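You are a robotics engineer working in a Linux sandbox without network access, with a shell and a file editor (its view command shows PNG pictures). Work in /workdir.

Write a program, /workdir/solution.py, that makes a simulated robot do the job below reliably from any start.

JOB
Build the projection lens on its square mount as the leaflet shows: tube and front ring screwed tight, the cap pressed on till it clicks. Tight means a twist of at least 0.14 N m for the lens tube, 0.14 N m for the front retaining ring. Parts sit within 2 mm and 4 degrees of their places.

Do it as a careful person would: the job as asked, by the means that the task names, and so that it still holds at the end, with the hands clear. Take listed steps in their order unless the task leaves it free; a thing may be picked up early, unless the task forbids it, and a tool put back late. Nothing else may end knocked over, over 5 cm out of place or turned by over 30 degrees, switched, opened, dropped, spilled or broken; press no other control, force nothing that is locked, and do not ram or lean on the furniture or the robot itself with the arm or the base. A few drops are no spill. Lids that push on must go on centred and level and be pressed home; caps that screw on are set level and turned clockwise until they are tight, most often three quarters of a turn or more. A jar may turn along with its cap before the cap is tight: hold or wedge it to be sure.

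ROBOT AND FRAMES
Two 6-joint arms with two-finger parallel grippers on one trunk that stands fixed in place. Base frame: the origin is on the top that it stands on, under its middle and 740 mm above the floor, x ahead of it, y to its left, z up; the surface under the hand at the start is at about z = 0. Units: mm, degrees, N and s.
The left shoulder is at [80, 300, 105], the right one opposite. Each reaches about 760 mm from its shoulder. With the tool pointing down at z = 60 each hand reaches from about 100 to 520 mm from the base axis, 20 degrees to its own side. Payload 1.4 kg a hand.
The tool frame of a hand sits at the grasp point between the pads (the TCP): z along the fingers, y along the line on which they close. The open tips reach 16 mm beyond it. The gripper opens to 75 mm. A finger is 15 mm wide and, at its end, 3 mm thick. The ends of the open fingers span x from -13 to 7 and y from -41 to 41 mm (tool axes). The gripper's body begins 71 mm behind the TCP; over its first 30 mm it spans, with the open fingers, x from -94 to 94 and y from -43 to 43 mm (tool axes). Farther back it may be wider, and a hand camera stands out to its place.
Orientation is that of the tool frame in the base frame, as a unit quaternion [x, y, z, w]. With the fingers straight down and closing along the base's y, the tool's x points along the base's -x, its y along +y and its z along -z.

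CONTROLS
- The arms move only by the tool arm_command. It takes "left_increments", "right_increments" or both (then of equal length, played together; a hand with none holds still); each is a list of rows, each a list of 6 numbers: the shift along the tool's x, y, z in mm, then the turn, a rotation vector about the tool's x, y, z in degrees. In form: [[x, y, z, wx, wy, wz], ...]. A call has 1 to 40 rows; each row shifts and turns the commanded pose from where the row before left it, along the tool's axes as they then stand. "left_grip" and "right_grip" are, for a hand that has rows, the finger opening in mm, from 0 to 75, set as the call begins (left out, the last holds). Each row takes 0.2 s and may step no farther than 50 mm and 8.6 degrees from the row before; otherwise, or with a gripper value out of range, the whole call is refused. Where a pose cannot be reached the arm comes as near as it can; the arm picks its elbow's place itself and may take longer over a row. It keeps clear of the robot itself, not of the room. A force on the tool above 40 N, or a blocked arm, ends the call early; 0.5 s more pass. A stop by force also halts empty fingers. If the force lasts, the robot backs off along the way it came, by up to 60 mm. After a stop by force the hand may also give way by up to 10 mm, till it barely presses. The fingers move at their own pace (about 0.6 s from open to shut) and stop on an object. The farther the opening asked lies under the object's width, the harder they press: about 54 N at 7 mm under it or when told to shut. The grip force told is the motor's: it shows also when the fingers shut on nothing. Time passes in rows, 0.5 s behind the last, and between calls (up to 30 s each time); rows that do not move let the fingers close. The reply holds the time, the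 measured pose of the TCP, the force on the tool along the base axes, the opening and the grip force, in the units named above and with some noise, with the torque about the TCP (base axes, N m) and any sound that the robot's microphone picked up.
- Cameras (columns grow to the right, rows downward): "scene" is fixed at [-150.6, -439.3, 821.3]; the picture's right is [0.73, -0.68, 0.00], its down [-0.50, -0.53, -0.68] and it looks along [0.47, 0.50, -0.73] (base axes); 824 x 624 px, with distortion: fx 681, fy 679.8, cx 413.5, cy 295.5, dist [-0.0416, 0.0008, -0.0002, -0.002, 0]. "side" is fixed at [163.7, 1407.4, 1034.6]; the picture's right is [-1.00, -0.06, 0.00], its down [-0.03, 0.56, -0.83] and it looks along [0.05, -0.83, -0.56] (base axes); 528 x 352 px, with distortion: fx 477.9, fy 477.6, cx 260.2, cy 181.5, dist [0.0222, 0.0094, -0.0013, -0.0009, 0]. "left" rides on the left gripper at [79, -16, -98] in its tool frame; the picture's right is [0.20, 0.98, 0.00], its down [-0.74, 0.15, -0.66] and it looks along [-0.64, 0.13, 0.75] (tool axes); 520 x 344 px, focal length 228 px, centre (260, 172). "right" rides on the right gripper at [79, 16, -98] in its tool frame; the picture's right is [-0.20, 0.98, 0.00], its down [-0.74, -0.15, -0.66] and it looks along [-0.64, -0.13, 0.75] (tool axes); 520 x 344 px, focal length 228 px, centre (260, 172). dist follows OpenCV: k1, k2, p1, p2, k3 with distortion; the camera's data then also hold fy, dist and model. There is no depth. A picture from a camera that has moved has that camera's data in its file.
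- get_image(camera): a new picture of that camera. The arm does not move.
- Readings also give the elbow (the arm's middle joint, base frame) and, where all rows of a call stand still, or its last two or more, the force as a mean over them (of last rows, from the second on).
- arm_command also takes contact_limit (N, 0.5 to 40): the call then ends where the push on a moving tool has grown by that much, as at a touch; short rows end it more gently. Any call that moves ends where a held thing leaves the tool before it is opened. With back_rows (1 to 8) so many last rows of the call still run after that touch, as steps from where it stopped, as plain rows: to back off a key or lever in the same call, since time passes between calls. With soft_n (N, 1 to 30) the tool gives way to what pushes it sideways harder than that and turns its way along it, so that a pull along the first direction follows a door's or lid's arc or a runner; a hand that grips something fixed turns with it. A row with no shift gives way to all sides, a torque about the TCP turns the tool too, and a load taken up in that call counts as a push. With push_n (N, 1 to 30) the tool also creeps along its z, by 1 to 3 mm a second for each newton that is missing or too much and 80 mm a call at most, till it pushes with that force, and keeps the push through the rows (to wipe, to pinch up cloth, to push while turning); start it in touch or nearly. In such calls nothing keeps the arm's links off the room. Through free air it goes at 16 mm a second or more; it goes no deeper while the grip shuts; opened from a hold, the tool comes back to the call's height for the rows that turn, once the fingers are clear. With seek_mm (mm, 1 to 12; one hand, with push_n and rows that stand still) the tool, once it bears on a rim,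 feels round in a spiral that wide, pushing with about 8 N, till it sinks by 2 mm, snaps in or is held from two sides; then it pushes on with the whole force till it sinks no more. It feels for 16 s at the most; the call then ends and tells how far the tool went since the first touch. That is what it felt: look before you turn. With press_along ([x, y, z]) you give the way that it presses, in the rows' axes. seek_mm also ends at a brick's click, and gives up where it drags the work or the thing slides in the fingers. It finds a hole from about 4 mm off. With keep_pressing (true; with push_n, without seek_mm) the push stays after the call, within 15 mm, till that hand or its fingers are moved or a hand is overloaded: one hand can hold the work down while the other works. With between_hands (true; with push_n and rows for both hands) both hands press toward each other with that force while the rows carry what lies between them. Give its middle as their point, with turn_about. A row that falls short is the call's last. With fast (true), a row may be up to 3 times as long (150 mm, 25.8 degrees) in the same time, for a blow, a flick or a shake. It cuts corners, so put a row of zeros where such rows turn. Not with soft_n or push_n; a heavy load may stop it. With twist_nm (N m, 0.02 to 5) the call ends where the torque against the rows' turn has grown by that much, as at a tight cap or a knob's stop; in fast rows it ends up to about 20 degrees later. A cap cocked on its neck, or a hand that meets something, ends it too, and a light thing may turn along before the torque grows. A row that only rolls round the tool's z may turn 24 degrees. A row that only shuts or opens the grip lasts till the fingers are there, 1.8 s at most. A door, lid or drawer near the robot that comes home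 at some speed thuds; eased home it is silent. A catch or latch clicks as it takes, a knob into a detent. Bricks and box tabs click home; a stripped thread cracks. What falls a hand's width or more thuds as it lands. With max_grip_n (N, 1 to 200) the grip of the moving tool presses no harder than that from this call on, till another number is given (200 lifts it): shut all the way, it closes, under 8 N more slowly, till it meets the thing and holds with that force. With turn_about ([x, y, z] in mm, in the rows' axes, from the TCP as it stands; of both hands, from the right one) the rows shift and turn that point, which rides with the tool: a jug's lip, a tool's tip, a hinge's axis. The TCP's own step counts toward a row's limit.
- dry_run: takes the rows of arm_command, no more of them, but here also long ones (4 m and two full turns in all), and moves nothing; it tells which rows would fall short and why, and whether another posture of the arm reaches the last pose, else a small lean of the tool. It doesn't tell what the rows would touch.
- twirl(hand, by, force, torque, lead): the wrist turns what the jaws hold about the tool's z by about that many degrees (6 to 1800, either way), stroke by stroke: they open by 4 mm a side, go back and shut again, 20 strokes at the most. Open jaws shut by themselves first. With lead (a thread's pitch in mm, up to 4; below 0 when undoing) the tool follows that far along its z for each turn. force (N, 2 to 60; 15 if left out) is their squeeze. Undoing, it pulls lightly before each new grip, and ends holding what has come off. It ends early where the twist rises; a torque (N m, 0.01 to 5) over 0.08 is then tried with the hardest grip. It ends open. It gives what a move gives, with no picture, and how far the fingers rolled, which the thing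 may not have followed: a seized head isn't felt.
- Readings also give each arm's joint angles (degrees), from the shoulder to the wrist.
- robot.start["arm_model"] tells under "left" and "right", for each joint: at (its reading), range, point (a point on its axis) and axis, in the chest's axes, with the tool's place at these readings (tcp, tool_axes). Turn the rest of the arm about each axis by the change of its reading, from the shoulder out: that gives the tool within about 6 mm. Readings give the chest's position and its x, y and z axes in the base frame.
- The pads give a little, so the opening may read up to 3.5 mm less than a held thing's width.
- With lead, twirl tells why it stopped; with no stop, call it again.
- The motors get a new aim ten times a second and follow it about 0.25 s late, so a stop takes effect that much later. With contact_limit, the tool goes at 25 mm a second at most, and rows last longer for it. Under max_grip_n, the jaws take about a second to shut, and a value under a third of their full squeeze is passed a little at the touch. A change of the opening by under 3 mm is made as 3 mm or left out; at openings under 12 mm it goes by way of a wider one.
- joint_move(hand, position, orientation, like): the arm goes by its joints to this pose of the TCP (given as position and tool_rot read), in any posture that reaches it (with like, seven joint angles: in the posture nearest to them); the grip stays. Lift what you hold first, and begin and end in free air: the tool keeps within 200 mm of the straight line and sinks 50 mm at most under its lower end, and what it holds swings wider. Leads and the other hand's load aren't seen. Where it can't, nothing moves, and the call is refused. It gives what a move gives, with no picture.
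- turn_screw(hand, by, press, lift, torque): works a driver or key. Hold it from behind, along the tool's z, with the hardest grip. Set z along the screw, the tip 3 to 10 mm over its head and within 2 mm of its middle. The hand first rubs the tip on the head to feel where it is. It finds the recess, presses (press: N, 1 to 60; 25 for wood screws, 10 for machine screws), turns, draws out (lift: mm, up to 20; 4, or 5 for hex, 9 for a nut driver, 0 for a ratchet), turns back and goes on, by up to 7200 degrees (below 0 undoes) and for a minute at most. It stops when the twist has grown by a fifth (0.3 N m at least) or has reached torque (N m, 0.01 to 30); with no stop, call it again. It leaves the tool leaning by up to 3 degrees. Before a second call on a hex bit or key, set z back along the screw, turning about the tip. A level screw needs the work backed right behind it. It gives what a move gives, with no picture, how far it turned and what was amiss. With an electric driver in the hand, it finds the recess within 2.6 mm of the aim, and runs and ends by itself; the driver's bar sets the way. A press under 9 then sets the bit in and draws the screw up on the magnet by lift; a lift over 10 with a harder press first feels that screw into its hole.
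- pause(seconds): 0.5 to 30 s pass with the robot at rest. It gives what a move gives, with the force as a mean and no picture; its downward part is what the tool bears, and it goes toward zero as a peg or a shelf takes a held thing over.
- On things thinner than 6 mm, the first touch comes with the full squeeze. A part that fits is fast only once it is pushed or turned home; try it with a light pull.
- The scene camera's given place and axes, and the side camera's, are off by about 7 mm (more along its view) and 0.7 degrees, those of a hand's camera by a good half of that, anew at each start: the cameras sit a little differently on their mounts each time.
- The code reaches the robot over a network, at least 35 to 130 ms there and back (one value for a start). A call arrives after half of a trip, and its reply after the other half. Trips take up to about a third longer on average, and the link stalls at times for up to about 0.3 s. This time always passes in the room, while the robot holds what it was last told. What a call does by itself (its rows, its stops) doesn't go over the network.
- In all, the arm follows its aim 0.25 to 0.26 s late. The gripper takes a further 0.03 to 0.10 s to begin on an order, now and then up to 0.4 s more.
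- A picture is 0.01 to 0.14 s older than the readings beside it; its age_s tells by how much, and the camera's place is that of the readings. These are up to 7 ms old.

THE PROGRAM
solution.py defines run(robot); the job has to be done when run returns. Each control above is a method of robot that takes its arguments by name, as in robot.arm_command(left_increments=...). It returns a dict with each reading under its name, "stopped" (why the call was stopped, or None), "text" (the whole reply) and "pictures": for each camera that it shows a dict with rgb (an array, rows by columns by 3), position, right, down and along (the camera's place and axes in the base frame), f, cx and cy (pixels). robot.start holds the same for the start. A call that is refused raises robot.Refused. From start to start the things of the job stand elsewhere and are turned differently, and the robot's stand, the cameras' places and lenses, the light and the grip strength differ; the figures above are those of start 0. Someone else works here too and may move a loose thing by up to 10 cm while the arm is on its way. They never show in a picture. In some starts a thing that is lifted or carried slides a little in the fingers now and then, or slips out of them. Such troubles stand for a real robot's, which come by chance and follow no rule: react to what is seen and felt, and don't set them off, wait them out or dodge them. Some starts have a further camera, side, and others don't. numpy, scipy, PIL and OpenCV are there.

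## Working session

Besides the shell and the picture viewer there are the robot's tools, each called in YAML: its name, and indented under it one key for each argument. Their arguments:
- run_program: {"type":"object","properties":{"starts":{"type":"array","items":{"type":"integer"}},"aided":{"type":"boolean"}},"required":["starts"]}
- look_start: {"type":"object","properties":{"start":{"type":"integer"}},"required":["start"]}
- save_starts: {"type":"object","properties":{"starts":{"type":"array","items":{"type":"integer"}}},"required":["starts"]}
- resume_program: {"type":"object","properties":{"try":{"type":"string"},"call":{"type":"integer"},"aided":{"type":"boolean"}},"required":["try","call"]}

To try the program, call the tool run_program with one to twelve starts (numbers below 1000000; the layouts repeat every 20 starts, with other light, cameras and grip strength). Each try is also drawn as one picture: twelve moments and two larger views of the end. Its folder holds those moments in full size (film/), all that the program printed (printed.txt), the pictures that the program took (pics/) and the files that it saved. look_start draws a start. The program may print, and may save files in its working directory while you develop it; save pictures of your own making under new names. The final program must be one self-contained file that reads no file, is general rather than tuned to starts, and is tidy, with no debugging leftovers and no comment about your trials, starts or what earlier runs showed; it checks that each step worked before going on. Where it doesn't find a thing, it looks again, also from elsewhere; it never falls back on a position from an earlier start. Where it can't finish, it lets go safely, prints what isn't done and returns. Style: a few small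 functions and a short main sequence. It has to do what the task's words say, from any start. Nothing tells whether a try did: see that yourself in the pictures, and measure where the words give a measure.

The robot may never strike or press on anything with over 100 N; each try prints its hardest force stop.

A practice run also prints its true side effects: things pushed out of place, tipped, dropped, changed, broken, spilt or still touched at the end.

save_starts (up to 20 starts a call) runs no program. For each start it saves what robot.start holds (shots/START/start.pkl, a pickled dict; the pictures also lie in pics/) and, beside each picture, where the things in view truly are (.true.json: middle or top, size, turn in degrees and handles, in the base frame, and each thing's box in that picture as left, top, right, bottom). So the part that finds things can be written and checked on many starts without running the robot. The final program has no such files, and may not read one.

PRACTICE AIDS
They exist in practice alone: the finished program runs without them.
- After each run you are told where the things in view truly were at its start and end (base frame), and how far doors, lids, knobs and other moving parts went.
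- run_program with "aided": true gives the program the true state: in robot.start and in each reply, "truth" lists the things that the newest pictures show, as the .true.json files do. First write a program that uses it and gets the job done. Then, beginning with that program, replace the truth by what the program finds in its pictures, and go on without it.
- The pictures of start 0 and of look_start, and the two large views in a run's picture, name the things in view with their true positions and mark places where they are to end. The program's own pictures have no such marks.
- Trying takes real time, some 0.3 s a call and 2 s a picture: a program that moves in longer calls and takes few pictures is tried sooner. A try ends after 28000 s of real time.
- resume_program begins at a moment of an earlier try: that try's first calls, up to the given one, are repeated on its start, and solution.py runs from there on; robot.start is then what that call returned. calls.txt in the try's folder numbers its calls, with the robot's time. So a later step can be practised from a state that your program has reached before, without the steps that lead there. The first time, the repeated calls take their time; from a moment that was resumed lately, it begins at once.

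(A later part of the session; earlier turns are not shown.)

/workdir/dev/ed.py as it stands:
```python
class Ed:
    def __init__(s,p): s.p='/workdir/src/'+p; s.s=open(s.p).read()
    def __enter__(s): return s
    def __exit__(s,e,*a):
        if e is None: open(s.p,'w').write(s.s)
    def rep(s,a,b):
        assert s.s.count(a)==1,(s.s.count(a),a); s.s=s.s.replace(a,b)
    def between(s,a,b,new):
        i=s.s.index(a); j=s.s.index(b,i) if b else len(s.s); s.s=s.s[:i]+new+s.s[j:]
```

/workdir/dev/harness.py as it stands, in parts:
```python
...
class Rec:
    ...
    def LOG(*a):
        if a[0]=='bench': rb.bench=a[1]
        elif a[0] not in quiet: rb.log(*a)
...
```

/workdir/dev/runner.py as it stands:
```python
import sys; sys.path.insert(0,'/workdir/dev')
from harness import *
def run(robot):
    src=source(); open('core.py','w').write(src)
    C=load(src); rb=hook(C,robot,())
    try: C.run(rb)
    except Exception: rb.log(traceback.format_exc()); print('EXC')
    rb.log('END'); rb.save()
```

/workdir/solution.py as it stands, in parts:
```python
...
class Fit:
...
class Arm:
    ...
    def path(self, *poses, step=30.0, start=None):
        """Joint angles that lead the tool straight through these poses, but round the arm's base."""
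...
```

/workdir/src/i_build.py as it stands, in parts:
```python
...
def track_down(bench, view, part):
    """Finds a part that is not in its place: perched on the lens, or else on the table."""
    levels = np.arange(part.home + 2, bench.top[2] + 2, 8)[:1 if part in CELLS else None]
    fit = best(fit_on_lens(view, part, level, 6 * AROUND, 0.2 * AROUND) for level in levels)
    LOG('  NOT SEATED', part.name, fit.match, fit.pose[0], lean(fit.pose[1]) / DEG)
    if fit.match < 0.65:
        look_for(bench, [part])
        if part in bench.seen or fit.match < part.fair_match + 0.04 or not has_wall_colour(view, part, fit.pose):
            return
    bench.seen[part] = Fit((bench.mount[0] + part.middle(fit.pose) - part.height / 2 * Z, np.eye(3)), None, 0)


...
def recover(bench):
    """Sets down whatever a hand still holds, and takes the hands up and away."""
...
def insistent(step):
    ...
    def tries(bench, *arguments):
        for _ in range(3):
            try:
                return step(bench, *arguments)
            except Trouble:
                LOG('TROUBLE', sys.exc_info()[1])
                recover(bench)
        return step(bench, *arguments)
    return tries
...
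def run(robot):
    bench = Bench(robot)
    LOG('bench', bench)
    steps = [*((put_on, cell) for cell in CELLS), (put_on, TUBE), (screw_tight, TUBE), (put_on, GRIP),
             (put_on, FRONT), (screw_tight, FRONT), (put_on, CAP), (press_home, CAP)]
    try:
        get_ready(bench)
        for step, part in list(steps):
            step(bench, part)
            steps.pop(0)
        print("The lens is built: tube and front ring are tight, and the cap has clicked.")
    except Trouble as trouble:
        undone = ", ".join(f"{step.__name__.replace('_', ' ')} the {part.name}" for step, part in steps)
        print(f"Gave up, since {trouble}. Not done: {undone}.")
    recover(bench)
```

run_program:
  starts: [83,84,85,86,87,88,89,90,91,92,93,94]

```text
start 83: the program ran to its end; ended at 1223 s after 721 calls; force stops 0; side effects: none; picture: runs/038_start83/film.png
truly, at the start (base frame, mm): blue lens cell middle [166.0, -73.0, 8.0], turned -117.0 degrees; spacer ring middle [322.0, -402.0, 8.0], turned 7.0 degrees; gold lens cell middle [398.0, -67.0, 9.0], turned -15.0 degrees; aperture stop middle [290.0, -310.0, 7.0], turned 173.0 degrees; red lens cell middle [401.0, 214.0, 7.0], turned 29.0 degrees; ribbed grip ring middle [261.0, 65.0, 13.0], turned -60.0 degrees; lens tube middle [314.0, -520.0, 23.0], turned 91.0 degrees; front retaining ring middle [143.0, -340.0, 10.0], turned -91.0 degrees; orange dust cap middle [328.0, -42.0, 6.0], turned -78.0 degrees; lens leaflet middle [572.0, -190.0, 133.0], turned -89.0 degrees; square lens mount middle [280.0, -160.0, 16.0], turned -90.0 degrees; sealed lens paper pack middle [610.0, 230.0, 23.0], turned -85.0 degrees; dust blower middle [615.0, -510.0, 66.0], turned -90.0 degrees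; rework bin middle [610.0, 620.0, 38.0], turned -90.0 degrees
truly, at the end (base frame, mm): blue lens cell middle [280.0, -160.0, 27.0], turned -152.0 degrees; spacer ring middle [280.0, -160.0, 38.0], turned 62.0 degrees; gold lens cell middle [280.0, -160.0, 50.0], turned -95.0 degrees; aperture stop middle [280.0, -160.0, 61.0], turned -155.0 degrees; red lens cell middle [280.0, -160.0, 71.0], turned -62.0 degrees; ribbed grip ring middle [280.0, -160.0, 42.0], turned -83.0 degrees; lens tube middle [280.0, -160.0, 47.0], turned -71.0 degrees; front retaining ring middle [280.0, -160.0, 82.0], turned -73.0 degrees; orange dust cap middle [280.0, -160.0, 91.0], turned -44.0 degrees; square lens mount middle [280.0, -160.0, 16.0], turned -91.0 degrees; lens leaflet middle [572.0, -190.0, 133.0], turned -89.0 degrees; sealed lens paper pack middle [610.0, 230.0, 23.0], turned -85.0 degrees; dust blower middle [615.0, -510.0, 66.0], turned -90.0 degrees
The lens is built: tube and front ring are tight, and the cap has clicked.

start 84: the program ran to its end; ended at 1147 s after 613 calls; force stops 0; side effects: none; picture: runs/038_start84/film.png
truly, at the start (base frame, mm): blue lens cell middle [327.0, 154.0, 8.0], turned -29.0 degrees; spacer ring middle [399.0, -302.0, 8.0], turned -97.0 degrees; gold lens cell middle [222.0, -341.0, 9.0], turned 151.0 degrees; aperture stop middle [380.0, -191.0, 7.0], turned 135.0 degrees; red lens cell middle [122.0, -114.0, 7.0], turned 45.0 degrees; ribbed grip ring middle [369.0, 67.0, 13.0], turned -74.0 degrees; lens tube middle [380.0, -543.0, 23.0], turned -93.0 degrees; front retaining ring middle [180.0, -426.0, 10.0], turned -117.0 degrees; orange dust cap middle [220.0, -40.0, 6.0], turned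 -70.0 degrees; lens leaflet middle [561.0, -288.0, 133.0], turned -99.0 degrees; square lens mount middle [280.0, -210.0, 16.0], turned -90.0 degrees; sealed lens paper pack middle [610.0, 180.0, 23.0], turned -85.0 degrees; dust blower middle [615.0, -560.0, 66.0], turned -90.0 degrees; rework bin middle [610.0, 570.0, 38.0], turned -90.0 degrees
truly, at the end (base frame, mm): blue lens cell middle [280.0, -210.0, 27.0], turned -141.0 degrees; spacer ring middle [280.0, -210.0, 38.0], turned 29.0 degrees; gold lens cell middle [280.0, -210.0, 50.0], turned -174.0 degrees; aperture stop middle [280.0, -210.0, 61.0], turned 43.0 degrees; red lens cell middle [280.0, -210.0, 71.0], turned -12.0 degrees; ribbed grip ring middle [280.0, -210.0, 42.0], turned -121.0 degrees; lens tube middle [280.0, -210.0, 47.0], turned -55.0 degrees; front retaining ring middle [280.0, -210.0, 82.0], turned -46.0 degrees; orange dust cap middle [280.0, -210.0, 91.0], turned -106.0 degrees; square lens mount middle [280.0, -210.0, 16.0], turned -91.0 degrees; lens leaflet middle [561.0, -288.0, 133.0], turned -99.0 degrees; dust blower middle [615.0, -560.0, 66.0], turned -90.0 degrees; sealed lens paper pack middle [610.0, 180.0, 23.0], turned -85.0 degrees; rework bin middle [610.0, 570.0, 38.0], turned -90.0 degrees
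The lens is built: tube and front ring are tight, and the cap has clicked.

start 85: the program ran to its end; ended at 1172 s after 646 calls; force stops 0; side effects: none; picture: runs/038_start85/film.png
truly, at the start (base frame, mm): blue lens cell middle [366.0, 69.0, 8.0], turned 19.0 degrees; spacer ring middle [272.0, -229.0, 8.0], turned -87.0 degrees; gold lens cell middle [403.0, -185.0, 9.0], turned -107.0 degrees; aperture stop middle [197.0, -152.0, 7.0], turned -132.0 degrees; red lens cell middle [267.0, 182.0, 7.0], turned 135.0 degrees; ribbed grip ring middle [418.0, 197.0, 13.0], turned 25.0 degrees; lens tube middle [461.0, -450.0, 23.0], turned -9.0 degrees; front retaining ring middle [255.0, -337.0, 10.0], turned -112.0 degrees; orange dust cap middle [434.0, 12.0, 6.0], turned 0.0 degrees; square lens mount middle [330.0, -110.0, 16.0], turned -90.0 degrees; sealed lens paper pack middle [660.0, 280.0, 23.0], turned -85.0 degrees; lens leaflet middle [603.0, -51.0, 133.0], turned -96.0 degrees; dust blower middle [665.0, -460.0, 66.0], turned -90.0 degrees
truly, at the end (base frame, mm): blue lens cell middle [330.0, -110.0, 27.0], turned 0.0 degrees; spacer ring middle [330.0, -110.0, 38.0], turned -75.0 degrees; gold lens cell middle [330.0, -111.0, 50.0], turned -168.0 degrees; aperture stop middle [330.0, -110.0, 61.0], turned -145.0 degrees; red lens cell middle [330.0, -110.0, 71.0], turned 59.0 degrees; ribbed grip ring middle [330.0, -110.0, 42.0], turned 14.0 degrees; lens tube middle [330.0, -110.0, 47.0], turned -176.0 degrees; front retaining ring middle [330.0, -110.0, 82.0], turned -66.0 degrees; orange dust cap middle [330.0, -110.0, 91.0], turned -63.0 degrees; square lens mount middle [330.0, -110.0, 16.0], turned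 -91.0 degrees; sealed lens paper pack middle [660.0, 280.0, 23.0], turned -85.0 degrees; dust blower middle [665.0, -460.0, 66.0], turned -90.0 degrees
The lens is built: tube and front ring are tight, and the cap has clicked.

start 86: the program ran to its end; ended at 1103 s after 584 calls; force stops 0; side effects: none; picture: runs/038_start86/film.png
truly, at the start (base frame, mm): blue lens cell middle [269.0, 24.0, 8.0], turned 136.0 degrees; spacer ring middle [446.0, -382.0, 8.0], turned -172.0 degrees; gold lens cell middle [256.0, -44.0, 9.0], turned 84.0 degrees; aperture stop middle [413.0, -112.0, 7.0], turned 80.0 degrees; red lens cell middle [334.0, -57.0, 7.0], turned -31.0 degrees; ribbed grip ring middle [438.0, 127.0, 13.0], turned -94.0 degrees; lens tube middle [316.0, -459.0, 23.0], turned -95.0 degrees; front retaining ring middle [442.0, -241.0, 10.0], turned -79.0 degrees; orange dust cap middle [465.0, 2.0, 6.0], turned -74.0 degrees; square lens mount middle [330.0, -160.0, 16.0], turned -90.0 degrees; lens leaflet middle [624.0, -113.0, 133.0], turned -88.0 degrees; sealed lens paper pack middle [660.0, 230.0, 23.0], turned -85.0 degrees; dust blower middle [665.0, -510.0, 66.0], turned -90.0 degrees; rework bin middle [660.0, 620.0, 38.0], turned -90.0 degrees
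truly, at the end (base frame, mm): blue lens cell middle [330.0, -160.0, 27.0], turned 104.0 degrees; spacer ring middle [330.0, -160.0, 38.0], turned -31.0 degrees; gold lens cell middle [330.0, -160.0, 50.0], turned 57.0 degrees; aperture stop middle [330.0, -160.0, 61.0], turned -12.0 degrees; red lens cell middle [330.0, -160.0, 71.0], turned -49.0 degrees; ribbed grip ring middle [330.0, -160.0, 42.0], turned -72.0 degrees; lens tube middle [330.0, -160.0, 47.0], turned -156.0 degrees; front retaining ring middle [330.0, -160.0, 82.0], turned 43.0 degrees; orange dust cap middle [330.0, -160.0, 91.0], turned -96.0 degrees; square lens mount middle [330.0, -160.0, 16.0], turned -91.0 degrees; lens leaflet middle [624.0, -113.0, 133.0], turned -88.0 degrees
The lens is built: tube and front ring are tight, and the cap has clicked.

start 87: the program ran to its end; ended at 1282 s after 628 calls; force stops 0; side effects: none; picture: runs/038_start87/film.png
truly, at the start (base frame, mm): blue lens cell middle [288.0, -26.0, 8.0], turned -117.0 degrees; spacer ring middle [418.0, -307.0, 8.0], turned 108.0 degrees; gold lens cell middle [308.0, -202.0, 9.0], turned 12.0 degrees; aperture stop middle [202.0, -382.0, 7.0], turned -97.0 degrees; red lens cell middle [289.0, 214.0, 7.0], turned -133.0 degrees; ribbed grip ring middle [414.0, 131.0, 13.0], turned 100.0 degrees; lens tube middle [466.0, -436.0, 23.0], turned -129.0 degrees; front retaining ring middle [431.0, -232.0, 10.0], turned -100.0 degrees; orange dust cap middle [408.0, -28.0, 6.0], turned 21.0 degrees; square lens mount middle [330.0, -110.0, 16.0], turned -90.0 degrees; sealed lens paper pack middle [660.0, 280.0, 23.0], turned -85.0 degrees; lens leaflet middle [610.0, -86.0, 133.0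], turned -96.0 degrees; dust blower middle [665.0, -460.0, 66.0], turned -90.0 degrees
truly, at the end (base frame, mm): blue lens cell middle [330.0, -110.0, 27.0], turned -116.0 degrees; spacer ring middle [330.0, -110.0, 38.0], turned -116.0 degrees; gold lens cell middle [330.0, -110.0, 50.0], turned -27.0 degrees; aperture stop middle [330.0, -110.0, 61.0], turned -41.0 degrees; red lens cell middle [330.0, -109.0, 71.0], turned 140.0 degrees; ribbed grip ring middle [330.0, -110.0, 42.0], turned 65.0 degrees; lens tube middle [330.0, -110.0, 47.0], turned 163.0 degrees; front retaining ring middle [330.0, -110.0, 82.0], turned 177.0 degrees; orange dust cap middle [330.0, -110.0, 91.0], turned -27.0 degrees; square lens mount middle [330.0, -110.0, 16.0], turned -91.0 degrees; sealed lens paper pack middle [660.0, 280.0, 23.0], turned -85.0 degrees
The lens is built: tube and front ring are tight, and the cap has clicked.

start 88: the program ran to its end; ended at 1289 s after 665 calls; force stops 0; side effects: none; picture: runs/038_start88/film.png
truly, at the start (base frame, mm): blue lens cell middle [266.0, -51.0, 8.0], turned 168.0 degrees; spacer ring middle [394.0, -34.0, 8.0], turned -64.0 degrees; gold lens cell middle [149.0, 10.0, 9.0], turned 34.0 degrees; aperture stop middle [209.0, 10.0, 7.0], turned -94.0 degrees; red lens cell middle [451.0, -122.0, 7.0], turned 16.0 degrees; ribbed grip ring middle [378.0, 354.0, 13.0], turned -59.0 degrees; lens tube middle [221.0, -169.0, 23.0], turned 149.0 degrees; front retaining ring middle [306.0, -138.0, 10.0], turned -92.0 degrees; orange dust cap middle [279.0, 192.0, 6.0], turned 139.0 degrees; dust blower middle [665.0, -310.0, 66.0], turned -90.0 degrees; square lens mount middle [330.0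, 40.0, 16.0], turned -90.0 degrees; sealed lens paper pack middle [660.0, 430.0, 23.0], turned -85.0 degrees; lens leaflet middle [623.0, 48.0, 133.0], turned -96.0 degrees
truly, at the end (base frame, mm): blue lens cell middle [330.0, 40.0, 27.0], turned -177.0 degrees; spacer ring middle [330.0, 41.0, 38.0], turned -52.0 degrees; gold lens cell middle [330.0, 40.0, 50.0], turned 52.0 degrees; aperture stop middle [330.0, 40.0, 61.0], turned -72.0 degrees; red lens cell middle [330.0, 40.0, 71.0], turned 119.0 degrees; ribbed grip ring middle [330.0, 40.0, 42.0], turned -110.0 degrees; lens tube middle [330.0, 40.0, 47.0], turned 28.0 degrees; front retaining ring middle [330.0, 40.0, 82.0], turned -48.0 degrees; orange dust cap middle [330.0, 40.0, 91.0], turned 122.0 degrees; square lens mount middle [330.0, 40.0, 16.0], turned -91.0 degrees; sealed lens paper pack middle [660.0, 430.0, 23.0], turned -85.0 degrees; dust blower middle [665.0, -310.0, 66.0], turned -90.0 degrees
The lens is built: tube and front ring are tight, and the cap has clicked.

start 89: the program ran to its end; ended at 1257 s after 678 calls; force stops 0; side effects: none; picture: runs/038_start89/film.png
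truly, at the start (base frame, mm): blue lens cell middle [255.0, 182.0, 8.0], turned 90.0 degrees; spacer ring middle [392.0, -170.0, 8.0], turned -33.0 degrees; gold lens cell middle [365.0, -41.0, 9.0], turned 35.0 degrees; aperture stop middle [456.0, -31.0, 7.0], turned -40.0 degrees; red lens cell middle [184.0, 135.0, 7.0], turned -23.0 degrees; ribbed grip ring middle [368.0, 380.0, 13.0], turned 2.0 degrees; lens tube middle [352.0, -251.0, 23.0], turned 47.0 degrees; front retaining ring middle [253.0, -65.0, 10.0], turned -76.0 degrees; orange dust cap middle [447.0, 216.0, 6.0], turned -58.0 degrees; dust blower middle [665.0, -310.0, 66.0], turned -90.0 degrees; square lens mount middle [330.0, 40.0, 16.0], turned -90.0 degrees; sealed lens paper pack middle [660.0, 430.0, 23.0], turned -85.0 degrees; lens leaflet middle [615.0, -25.0, 133.0], turned -91.0 degrees
truly, at the end (base frame, mm): blue lens cell middle [330.0, 40.0, 27.0], turned 72.0 degrees; spacer ring middle [330.0, 40.0, 38.0], turned -41.0 degrees; gold lens cell middle [330.0, 40.0, 50.0], turned 78.0 degrees; aperture stop middle [330.0, 40.0, 61.0], turned 145.0 degrees; red lens cell middle [330.0, 41.0, 71.0], turned -18.0 degrees; ribbed grip ring middle [330.0, 41.0, 42.0], turned -62.0 degrees; lens tube middle [330.0, 40.0, 47.0], turned 97.0 degrees; front retaining ring middle [330.0, 40.0, 82.0], turned -58.0 degrees; orange dust cap middle [330.0, 40.0, 91.0], turned 17.0 degrees; square lens mount middle [330.0, 40.0, 16.0], turned -91.0 degrees; sealed lens paper pack middle [660.0, 430.0, 23.0], turned -85.0 degrees
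The lens is built: tube and front ring are tight, and the cap has clicked.

start 90: the program ran to its end; ended at 1101 s after 548 calls; force stops 0; side effects: none; picture: runs/038_start90/film.png
truly, at the start (base frame, mm): blue lens cell middle [273.0, 131.0, 8.0], turned -140.0 degrees; spacer ring middle [306.0, -184.0, 8.0], turned -89.0 degrees; gold lens cell middle [460.0, 313.0, 9.0], turned -176.0 degrees; aperture stop middle [401.0, 103.0, 7.0], turned -87.0 degrees; red lens cell middle [255.0, 61.0, 7.0], turned -110.0 degrees; ribbed grip ring middle [247.0, 343.0, 13.0], turned -102.0 degrees; lens tube middle [371.0, -305.0, 23.0], turned 77.0 degrees; front retaining ring middle [230.0, -89.0, 10.0], turned -60.0 degrees; orange dust cap middle [385.0, 238.0, 6.0], turned -150.0 degrees; dust blower middle [665.0, -310.0, 66.0], turned -90.0 degrees; square lens mount middle [330.0, 40.0, 16.0], turned -90.0 degrees; lens leaflet middle [604.0, 80.0, 133.0], turned -90.0 degrees; sealed lens paper pack middle [660.0, 430.0, 23.0], turned -85.0 degrees
truly, at the end (base frame, mm): blue lens cell middle [330.0, 40.0, 27.0], turned -146.0 degrees; spacer ring middle [330.0, 40.0, 38.0], turned -26.0 degrees; gold lens cell middle [330.0, 41.0, 50.0], turned 33.0 degrees; red lens cell middle [330.0, 41.0, 71.0], turned -1.0 degrees; ribbed grip ring middle [330.0, 40.0, 42.0], turned -165.0 degrees; lens tube middle [330.0, 40.0, 47.0], turned 17.0 degrees; front retaining ring middle [330.0, 40.0, 82.0], turned -38.0 degrees; orange dust cap middle [330.0, 40.0, 91.0], turned -151.0 degrees; square lens mount middle [330.0, 40.0, 16.0], turned -90.0 degrees; sealed lens paper pack middle [660.0, 430.0, 23.0], turned -85.0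 degrees; dust blower middle [665.0, -310.0, 66.0], turned -90.0 degrees; lens leaflet middle [604.0, 80.0, 133.0], turned -90.0 degrees
The lens is built: tube and front ring are tight, and the cap has clicked.

start 91: the program ran to its end; ended at 1156 s after 590 calls; force stops 0; side effects: none; picture: runs/038_start91/film.png
truly, at the start (base frame, mm): blue lens cell middle [251.0, 78.0, 8.0], turned -58.0 degrees; spacer ring middle [348.0, -69.0, 8.0], turned 176.0 degrees; gold lens cell middle [332.0, 299.0, 9.0], turned 177.0 degrees; aperture stop middle [411.0, 112.0, 7.0], turned -136.0 degrees; red lens cell middle [234.0, -78.0, 7.0], turned -11.0 degrees; ribbed grip ring middle [403.0, 360.0, 13.0], turned -140.0 degrees; lens tube middle [348.0, -260.0, 32.0], turned -81.0 degrees; front retaining ring middle [239.0, -160.0, 10.0], turned -39.0 degrees; orange dust cap middle [352.0, 219.0, 6.0], turned -58.0 degrees; dust blower middle [665.0, -310.0, 66.0], turned -90.0 degrees; square lens mount middle [330.0, 40.0, 16.0], turned -90.0 degrees; sealed lens paper pack middle [660.0, 430.0, 23.0], turned -85.0 degrees; lens leaflet middle [626.0, 69.0, 133.0], turned -86.0 degrees
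truly, at the end (base frame, mm): blue lens cell middle [330.0, 40.0, 27.0], turned -70.0 degrees; spacer ring middle [330.0, 40.0, 38.0], turned -176.0 degrees; gold lens cell middle [330.0, 40.0, 50.0], turned 135.0 degrees; aperture stop middle [330.0, 40.0, 61.0], turned -75.0 degrees; red lens cell middle [330.0, 40.0, 71.0], turned 11.0 degrees; ribbed grip ring middle [330.0, 40.0, 42.0], turned 113.0 degrees; lens tube middle [330.0, 40.0, 47.0], turned 4.0 degrees; front retaining ring middle [330.0, 40.0, 82.0], turned 45.0 degrees; orange dust cap middle [330.0, 40.0, 91.0], turned 6.0 degrees; square lens mount middle [330.0, 40.0, 16.0], turned -91.0 degrees; dust blower middle [665.0, -310.0, 66.0], turned -90.0 degrees; sealed lens paper pack middle [660.0, 430.0, 23.0], turned -85.0 degrees
The lens is built: tube and front ring are tight, and the cap has clicked.

start 92: the program ran to its end; ended at 1010 s after 518 calls; force stops 0; side effects: none; picture: runs/038_start92/film.png
truly, at the start (base frame, mm): blue lens cell middle [237.0, 160.0, 8.0], turned 81.0 degrees; spacer ring middle [347.0, -118.0, 8.0], turned -80.0 degrees; gold lens cell middle [162.0, -23.0, 9.0], turned 131.0 degrees; aperture stop middle [447.0, 120.0, 7.0], turned 81.0 degrees; red lens cell middle [383.0, 19.0, 7.0], turned 153.0 degrees; ribbed grip ring middle [382.0, 375.0, 13.0], turned -117.0 degrees; lens tube middle [444.0, -159.0, 32.0], turned -101.0 degrees; front retaining ring middle [265.0, -42.0, 10.0], turned -87.0 degrees; orange dust cap middle [374.0, 234.0, 6.0], turned -133.0 degrees; square lens mount middle [330.0, 140.0, 16.0], turned -90.0 degrees; lens leaflet middle [608.0, 121.0, 133.0], turned -85.0 degrees; dust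 blower middle [665.0, -210.0, 66.0], turned -90.0 degrees; sealed lens paper pack middle [660.0, 530.0, 23.0], turned -85.0 degrees
truly, at the end (base frame, mm): blue lens cell middle [330.0, 140.0, 27.0], turned 90.0 degrees; spacer ring middle [330.0, 140.0, 38.0], turned 50.0 degrees; gold lens cell middle [330.0, 141.0, 50.0], turned 176.0 degrees; aperture stop middle [330.0, 140.0, 61.0], turned 174.0 degrees; red lens cell middle [330.0, 141.0, 71.0], turned -161.0 degrees; ribbed grip ring middle [330.0, 140.0, 42.0], turned -157.0 degrees; lens tube middle [330.0, 140.0, 47.0], turned -3.0 degrees; front retaining ring middle [330.0, 140.0, 82.0], turned -61.0 degrees; orange dust cap middle [330.0, 140.0, 91.0], turned -180.0 degrees; square lens mount middle [330.0, 140.0, 16.0], turned -91.0 degrees; lens leaflet middle [608.0, 121.0, 133.0], turned -85.0 degrees
The lens is built: tube and front ring are tight, and the cap has clicked.

start 93: the program ran to its end; ended at 1298 s after 659 calls; force stops 0; side effects: none; picture: runs/038_start93/film.png
truly, at the start (base frame, mm): blue lens cell middle [362.0, -130.0, 8.0], turned -122.0 degrees; spacer ring middle [407.0, -196.0, 8.0], turned 150.0 degrees; gold lens cell middle [529.0, 236.0, 9.0], turned -102.0 degrees; aperture stop middle [398.0, 7.0, 7.0], turned 2.0 degrees; red lens cell middle [196.0, 189.0, 7.0], turned -100.0 degrees; ribbed grip ring middle [430.0, 213.0, 13.0], turned -95.0 degrees; lens tube middle [265.0, -332.0, 23.0], turned -51.0 degrees; front retaining ring middle [272.0, -221.0, 10.0], turned -16.0 degrees; orange dust cap middle [277.0, 29.0, 6.0], turned -127.0 degrees; square lens mount middle [330.0, -60.0, 16.0], turned -90.0 degrees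; sealed lens paper pack middle [660.0, 330.0, 23.0], turned -85.0 degrees; lens leaflet middle [621.0, -89.0, 133.0], turned -82.0 degrees; dust blower middle [665.0, -410.0, 66.0], turned -90.0 degrees
truly, at the end (base frame, mm): blue lens cell middle [330.0, -60.0, 27.0], turned -1.0 degrees; spacer ring middle [330.0, -60.0, 38.0], turned 101.0 degrees; gold lens cell middle [329.0, -60.0, 50.0], turned 171.0 degrees; aperture stop middle [330.0, -60.0, 61.0], turned -35.0 degrees; red lens cell middle [330.0, -60.0, 71.0], turned -155.0 degrees; ribbed grip ring middle [330.0, -60.0, 42.0], turned -152.0 degrees; lens tube middle [330.0, -60.0, 47.0], turned -54.0 degrees; front retaining ring middle [330.0, -60.0, 82.0], turned 4.0 degrees; orange dust cap middle [330.0, -60.0, 91.0], turned -112.0 degrees; square lens mount middle [330.0, -60.0, 16.0], turned -91.0 degrees; dust blower middle [665.0, -410.0, 66.0], turned -90.0 degrees; sealed lens paper pack middle [660.0, 330.0, 23.0], turned -85.0 degrees; lens leaflet middle [621.0, -89.0, 133.0], turned -82.0 degrees
The lens is built: tube and front ring are tight, and the cap has clicked.

start 94: the program ran to its end; ended at 1350 s after 685 calls; force stops 0; side effects: none; picture: runs/038_start94/film.png
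truly, at the start (base frame, mm): blue lens cell middle [293.0, 391.0, 8.0], turned 57.0 degrees; spacer ring middle [438.0, -88.0, 8.0], turned -124.0 degrees; gold lens cell middle [346.0, 135.0, 9.0], turned 55.0 degrees; aperture stop middle [160.0, 96.0, 7.0], turned 15.0 degrees; red lens cell middle [451.0, 76.0, 7.0], turned -3.0 degrees; ribbed grip ring middle [218.0, 280.0, 13.0], turned -146.0 degrees; lens tube middle [364.0, -346.0, 23.0], turned 74.0 degrees; front retaining ring middle [324.0, -134.0, 10.0], turned -80.0 degrees; orange dust cap middle [406.0, 241.0, 6.0], turned -82.0 degrees; dust blower middle [665.0, -310.0, 66.0], turned -90.0 degrees; square lens mount middle [330.0, 40.0, 16.0], turned -90.0 degrees; sealed lens paper pack middle [660.0, 430.0, 23.0], turned -85.0 degrees; lens leaflet middle [604.0, 57.0, 133.0], turned -87.0 degrees
truly, at the end (base frame, mm): blue lens cell middle [330.0, 40.0, 27.0], turned -11.0 degrees; spacer ring middle [330.0, 40.0, 38.0], turned -83.0 degrees; gold lens cell middle [330.0, 40.0, 50.0], turned 83.0 degrees; aperture stop middle [330.0, 40.0, 61.0], turned 30.0 degrees; red lens cell middle [330.0, 40.0, 71.0], turned 56.0 degrees; ribbed grip ring middle [330.0, 40.0, 42.0], turned -101.0 degrees; lens tube middle [330.0, 40.0, 47.0], turned -76.0 degrees; front retaining ring middle [330.0, 40.0, 82.0], turned 75.0 degrees; orange dust cap middle [330.0, 40.0, 91.0], turned -27.0 degrees; square lens mount middle [330.0, 40.0, 16.0], turned -90.0 degrees; dust blower middle [665.0, -310.0, 66.0], turned -90.0 degrees; sealed lens paper pack middle [660.0, 430.0, 23.0], turned -85.0 degrees; lens leaflet middle [604.0, 57.0, 133.0], turned -87.0 degrees
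The lens is built: tube and front ring are tight, and the cap has clicked.
```

View /workdir/runs/038_start90/film.png

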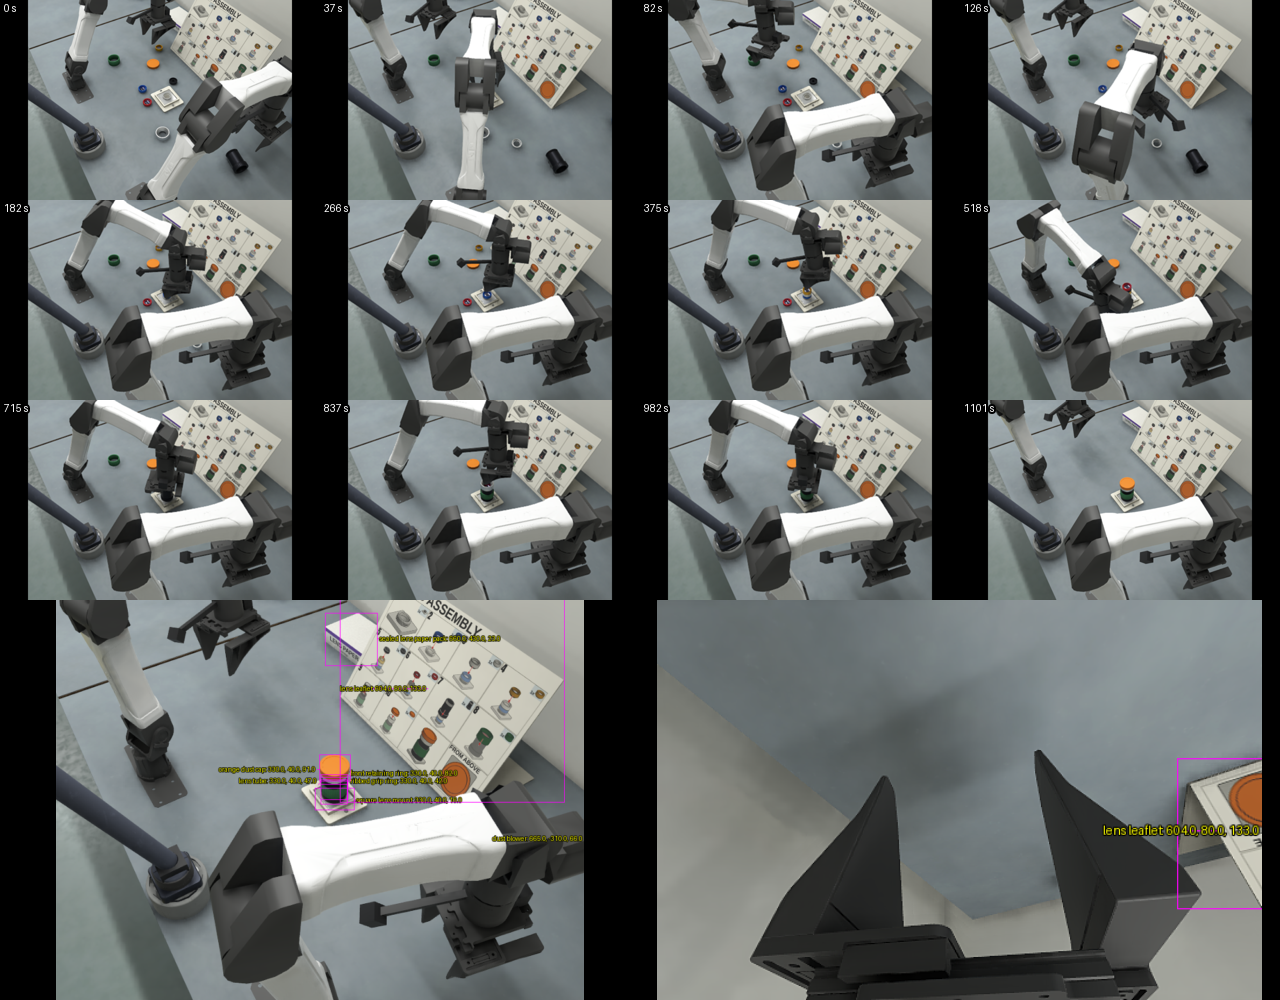

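```bash
cd /workdir && cp final.py dev/final_038.py && for d in runs/038_*; do echo $d $(grep -c get_image $d/calls.txt) $(cat $d/printed.txt | head -3); done; head -3 runs/038_start90/calls.txt
```

```text
runs/038_start83 101 The lens is built: tube and front ring are tight, and the cap has clicked.
runs/038_start84 69 The lens is built: tube and front ring are tight, and the cap has clicked.
runs/038_start85 75 The lens is built: tube and front ring are tight, and the cap has clicked.
runs/038_start86 69 The lens is built: tube and front ring are tight, and the cap has clicked.
runs/038_start87 93 The lens is built: tube and front ring are tight, and the cap has clicked.
runs/038_start88 115 The lens is built: tube and front ring are tight, and the cap has clicked.
runs/038_start89 104 The lens is built: tube and front ring are tight, and the cap has clicked.
runs/038_start90 74 The lens is built: tube and front ring are tight, and the cap has clicked.
runs/038_start91 85 The lens is built: tube and front ring are tight, and the cap has clicked.
runs/038_start92 73 The lens is built: tube and front ring are tight, and the cap has clicked.
runs/038_start93 77 The lens is built: tube and front ring are tight, and the cap has clicked.
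runs/038_start94 108 The lens is built: tube and front ring are tight, and the cap has clicked.
1 2.2 s arm_command
2 4.4 s arm_command
3 4.5 s get_image
```

```bash
cd /workdir && cat > /tmp/e.py <<'E'
import sys; sys.path.insert(0,'/workdir/dev')
from ed import Ed
with Ed('i_build.py') as e:
    e.rep('''            except Trouble:
                LOG('TROUBLE', sys.exc_info()[1])
                recover(bench)
''','''            except Trouble as trouble:
                LOG('TROUBLE', trouble)
                print(f"Trying again, since {trouble}.")
                recover(bench)
''')
    e.rep('''        except Trouble:
            LOG('TROUBLE', sys.exc_info()[1])
''','''        except Trouble as trouble:
            print(f"Trying again, since {trouble}.")
            LOG('TROUBLE', trouble)
''')
    e.rep('''            return
    bench.seen[part] = Fit((bench.mount''','''            return
    print(f"The {part.name} has not gone down into its place, and is set anew.")
    bench.seen[part] = Fit((bench.mount''')
E
python3 /tmp/e.py; cp dev/runner.py solution.py
```

```text
(no output)
```

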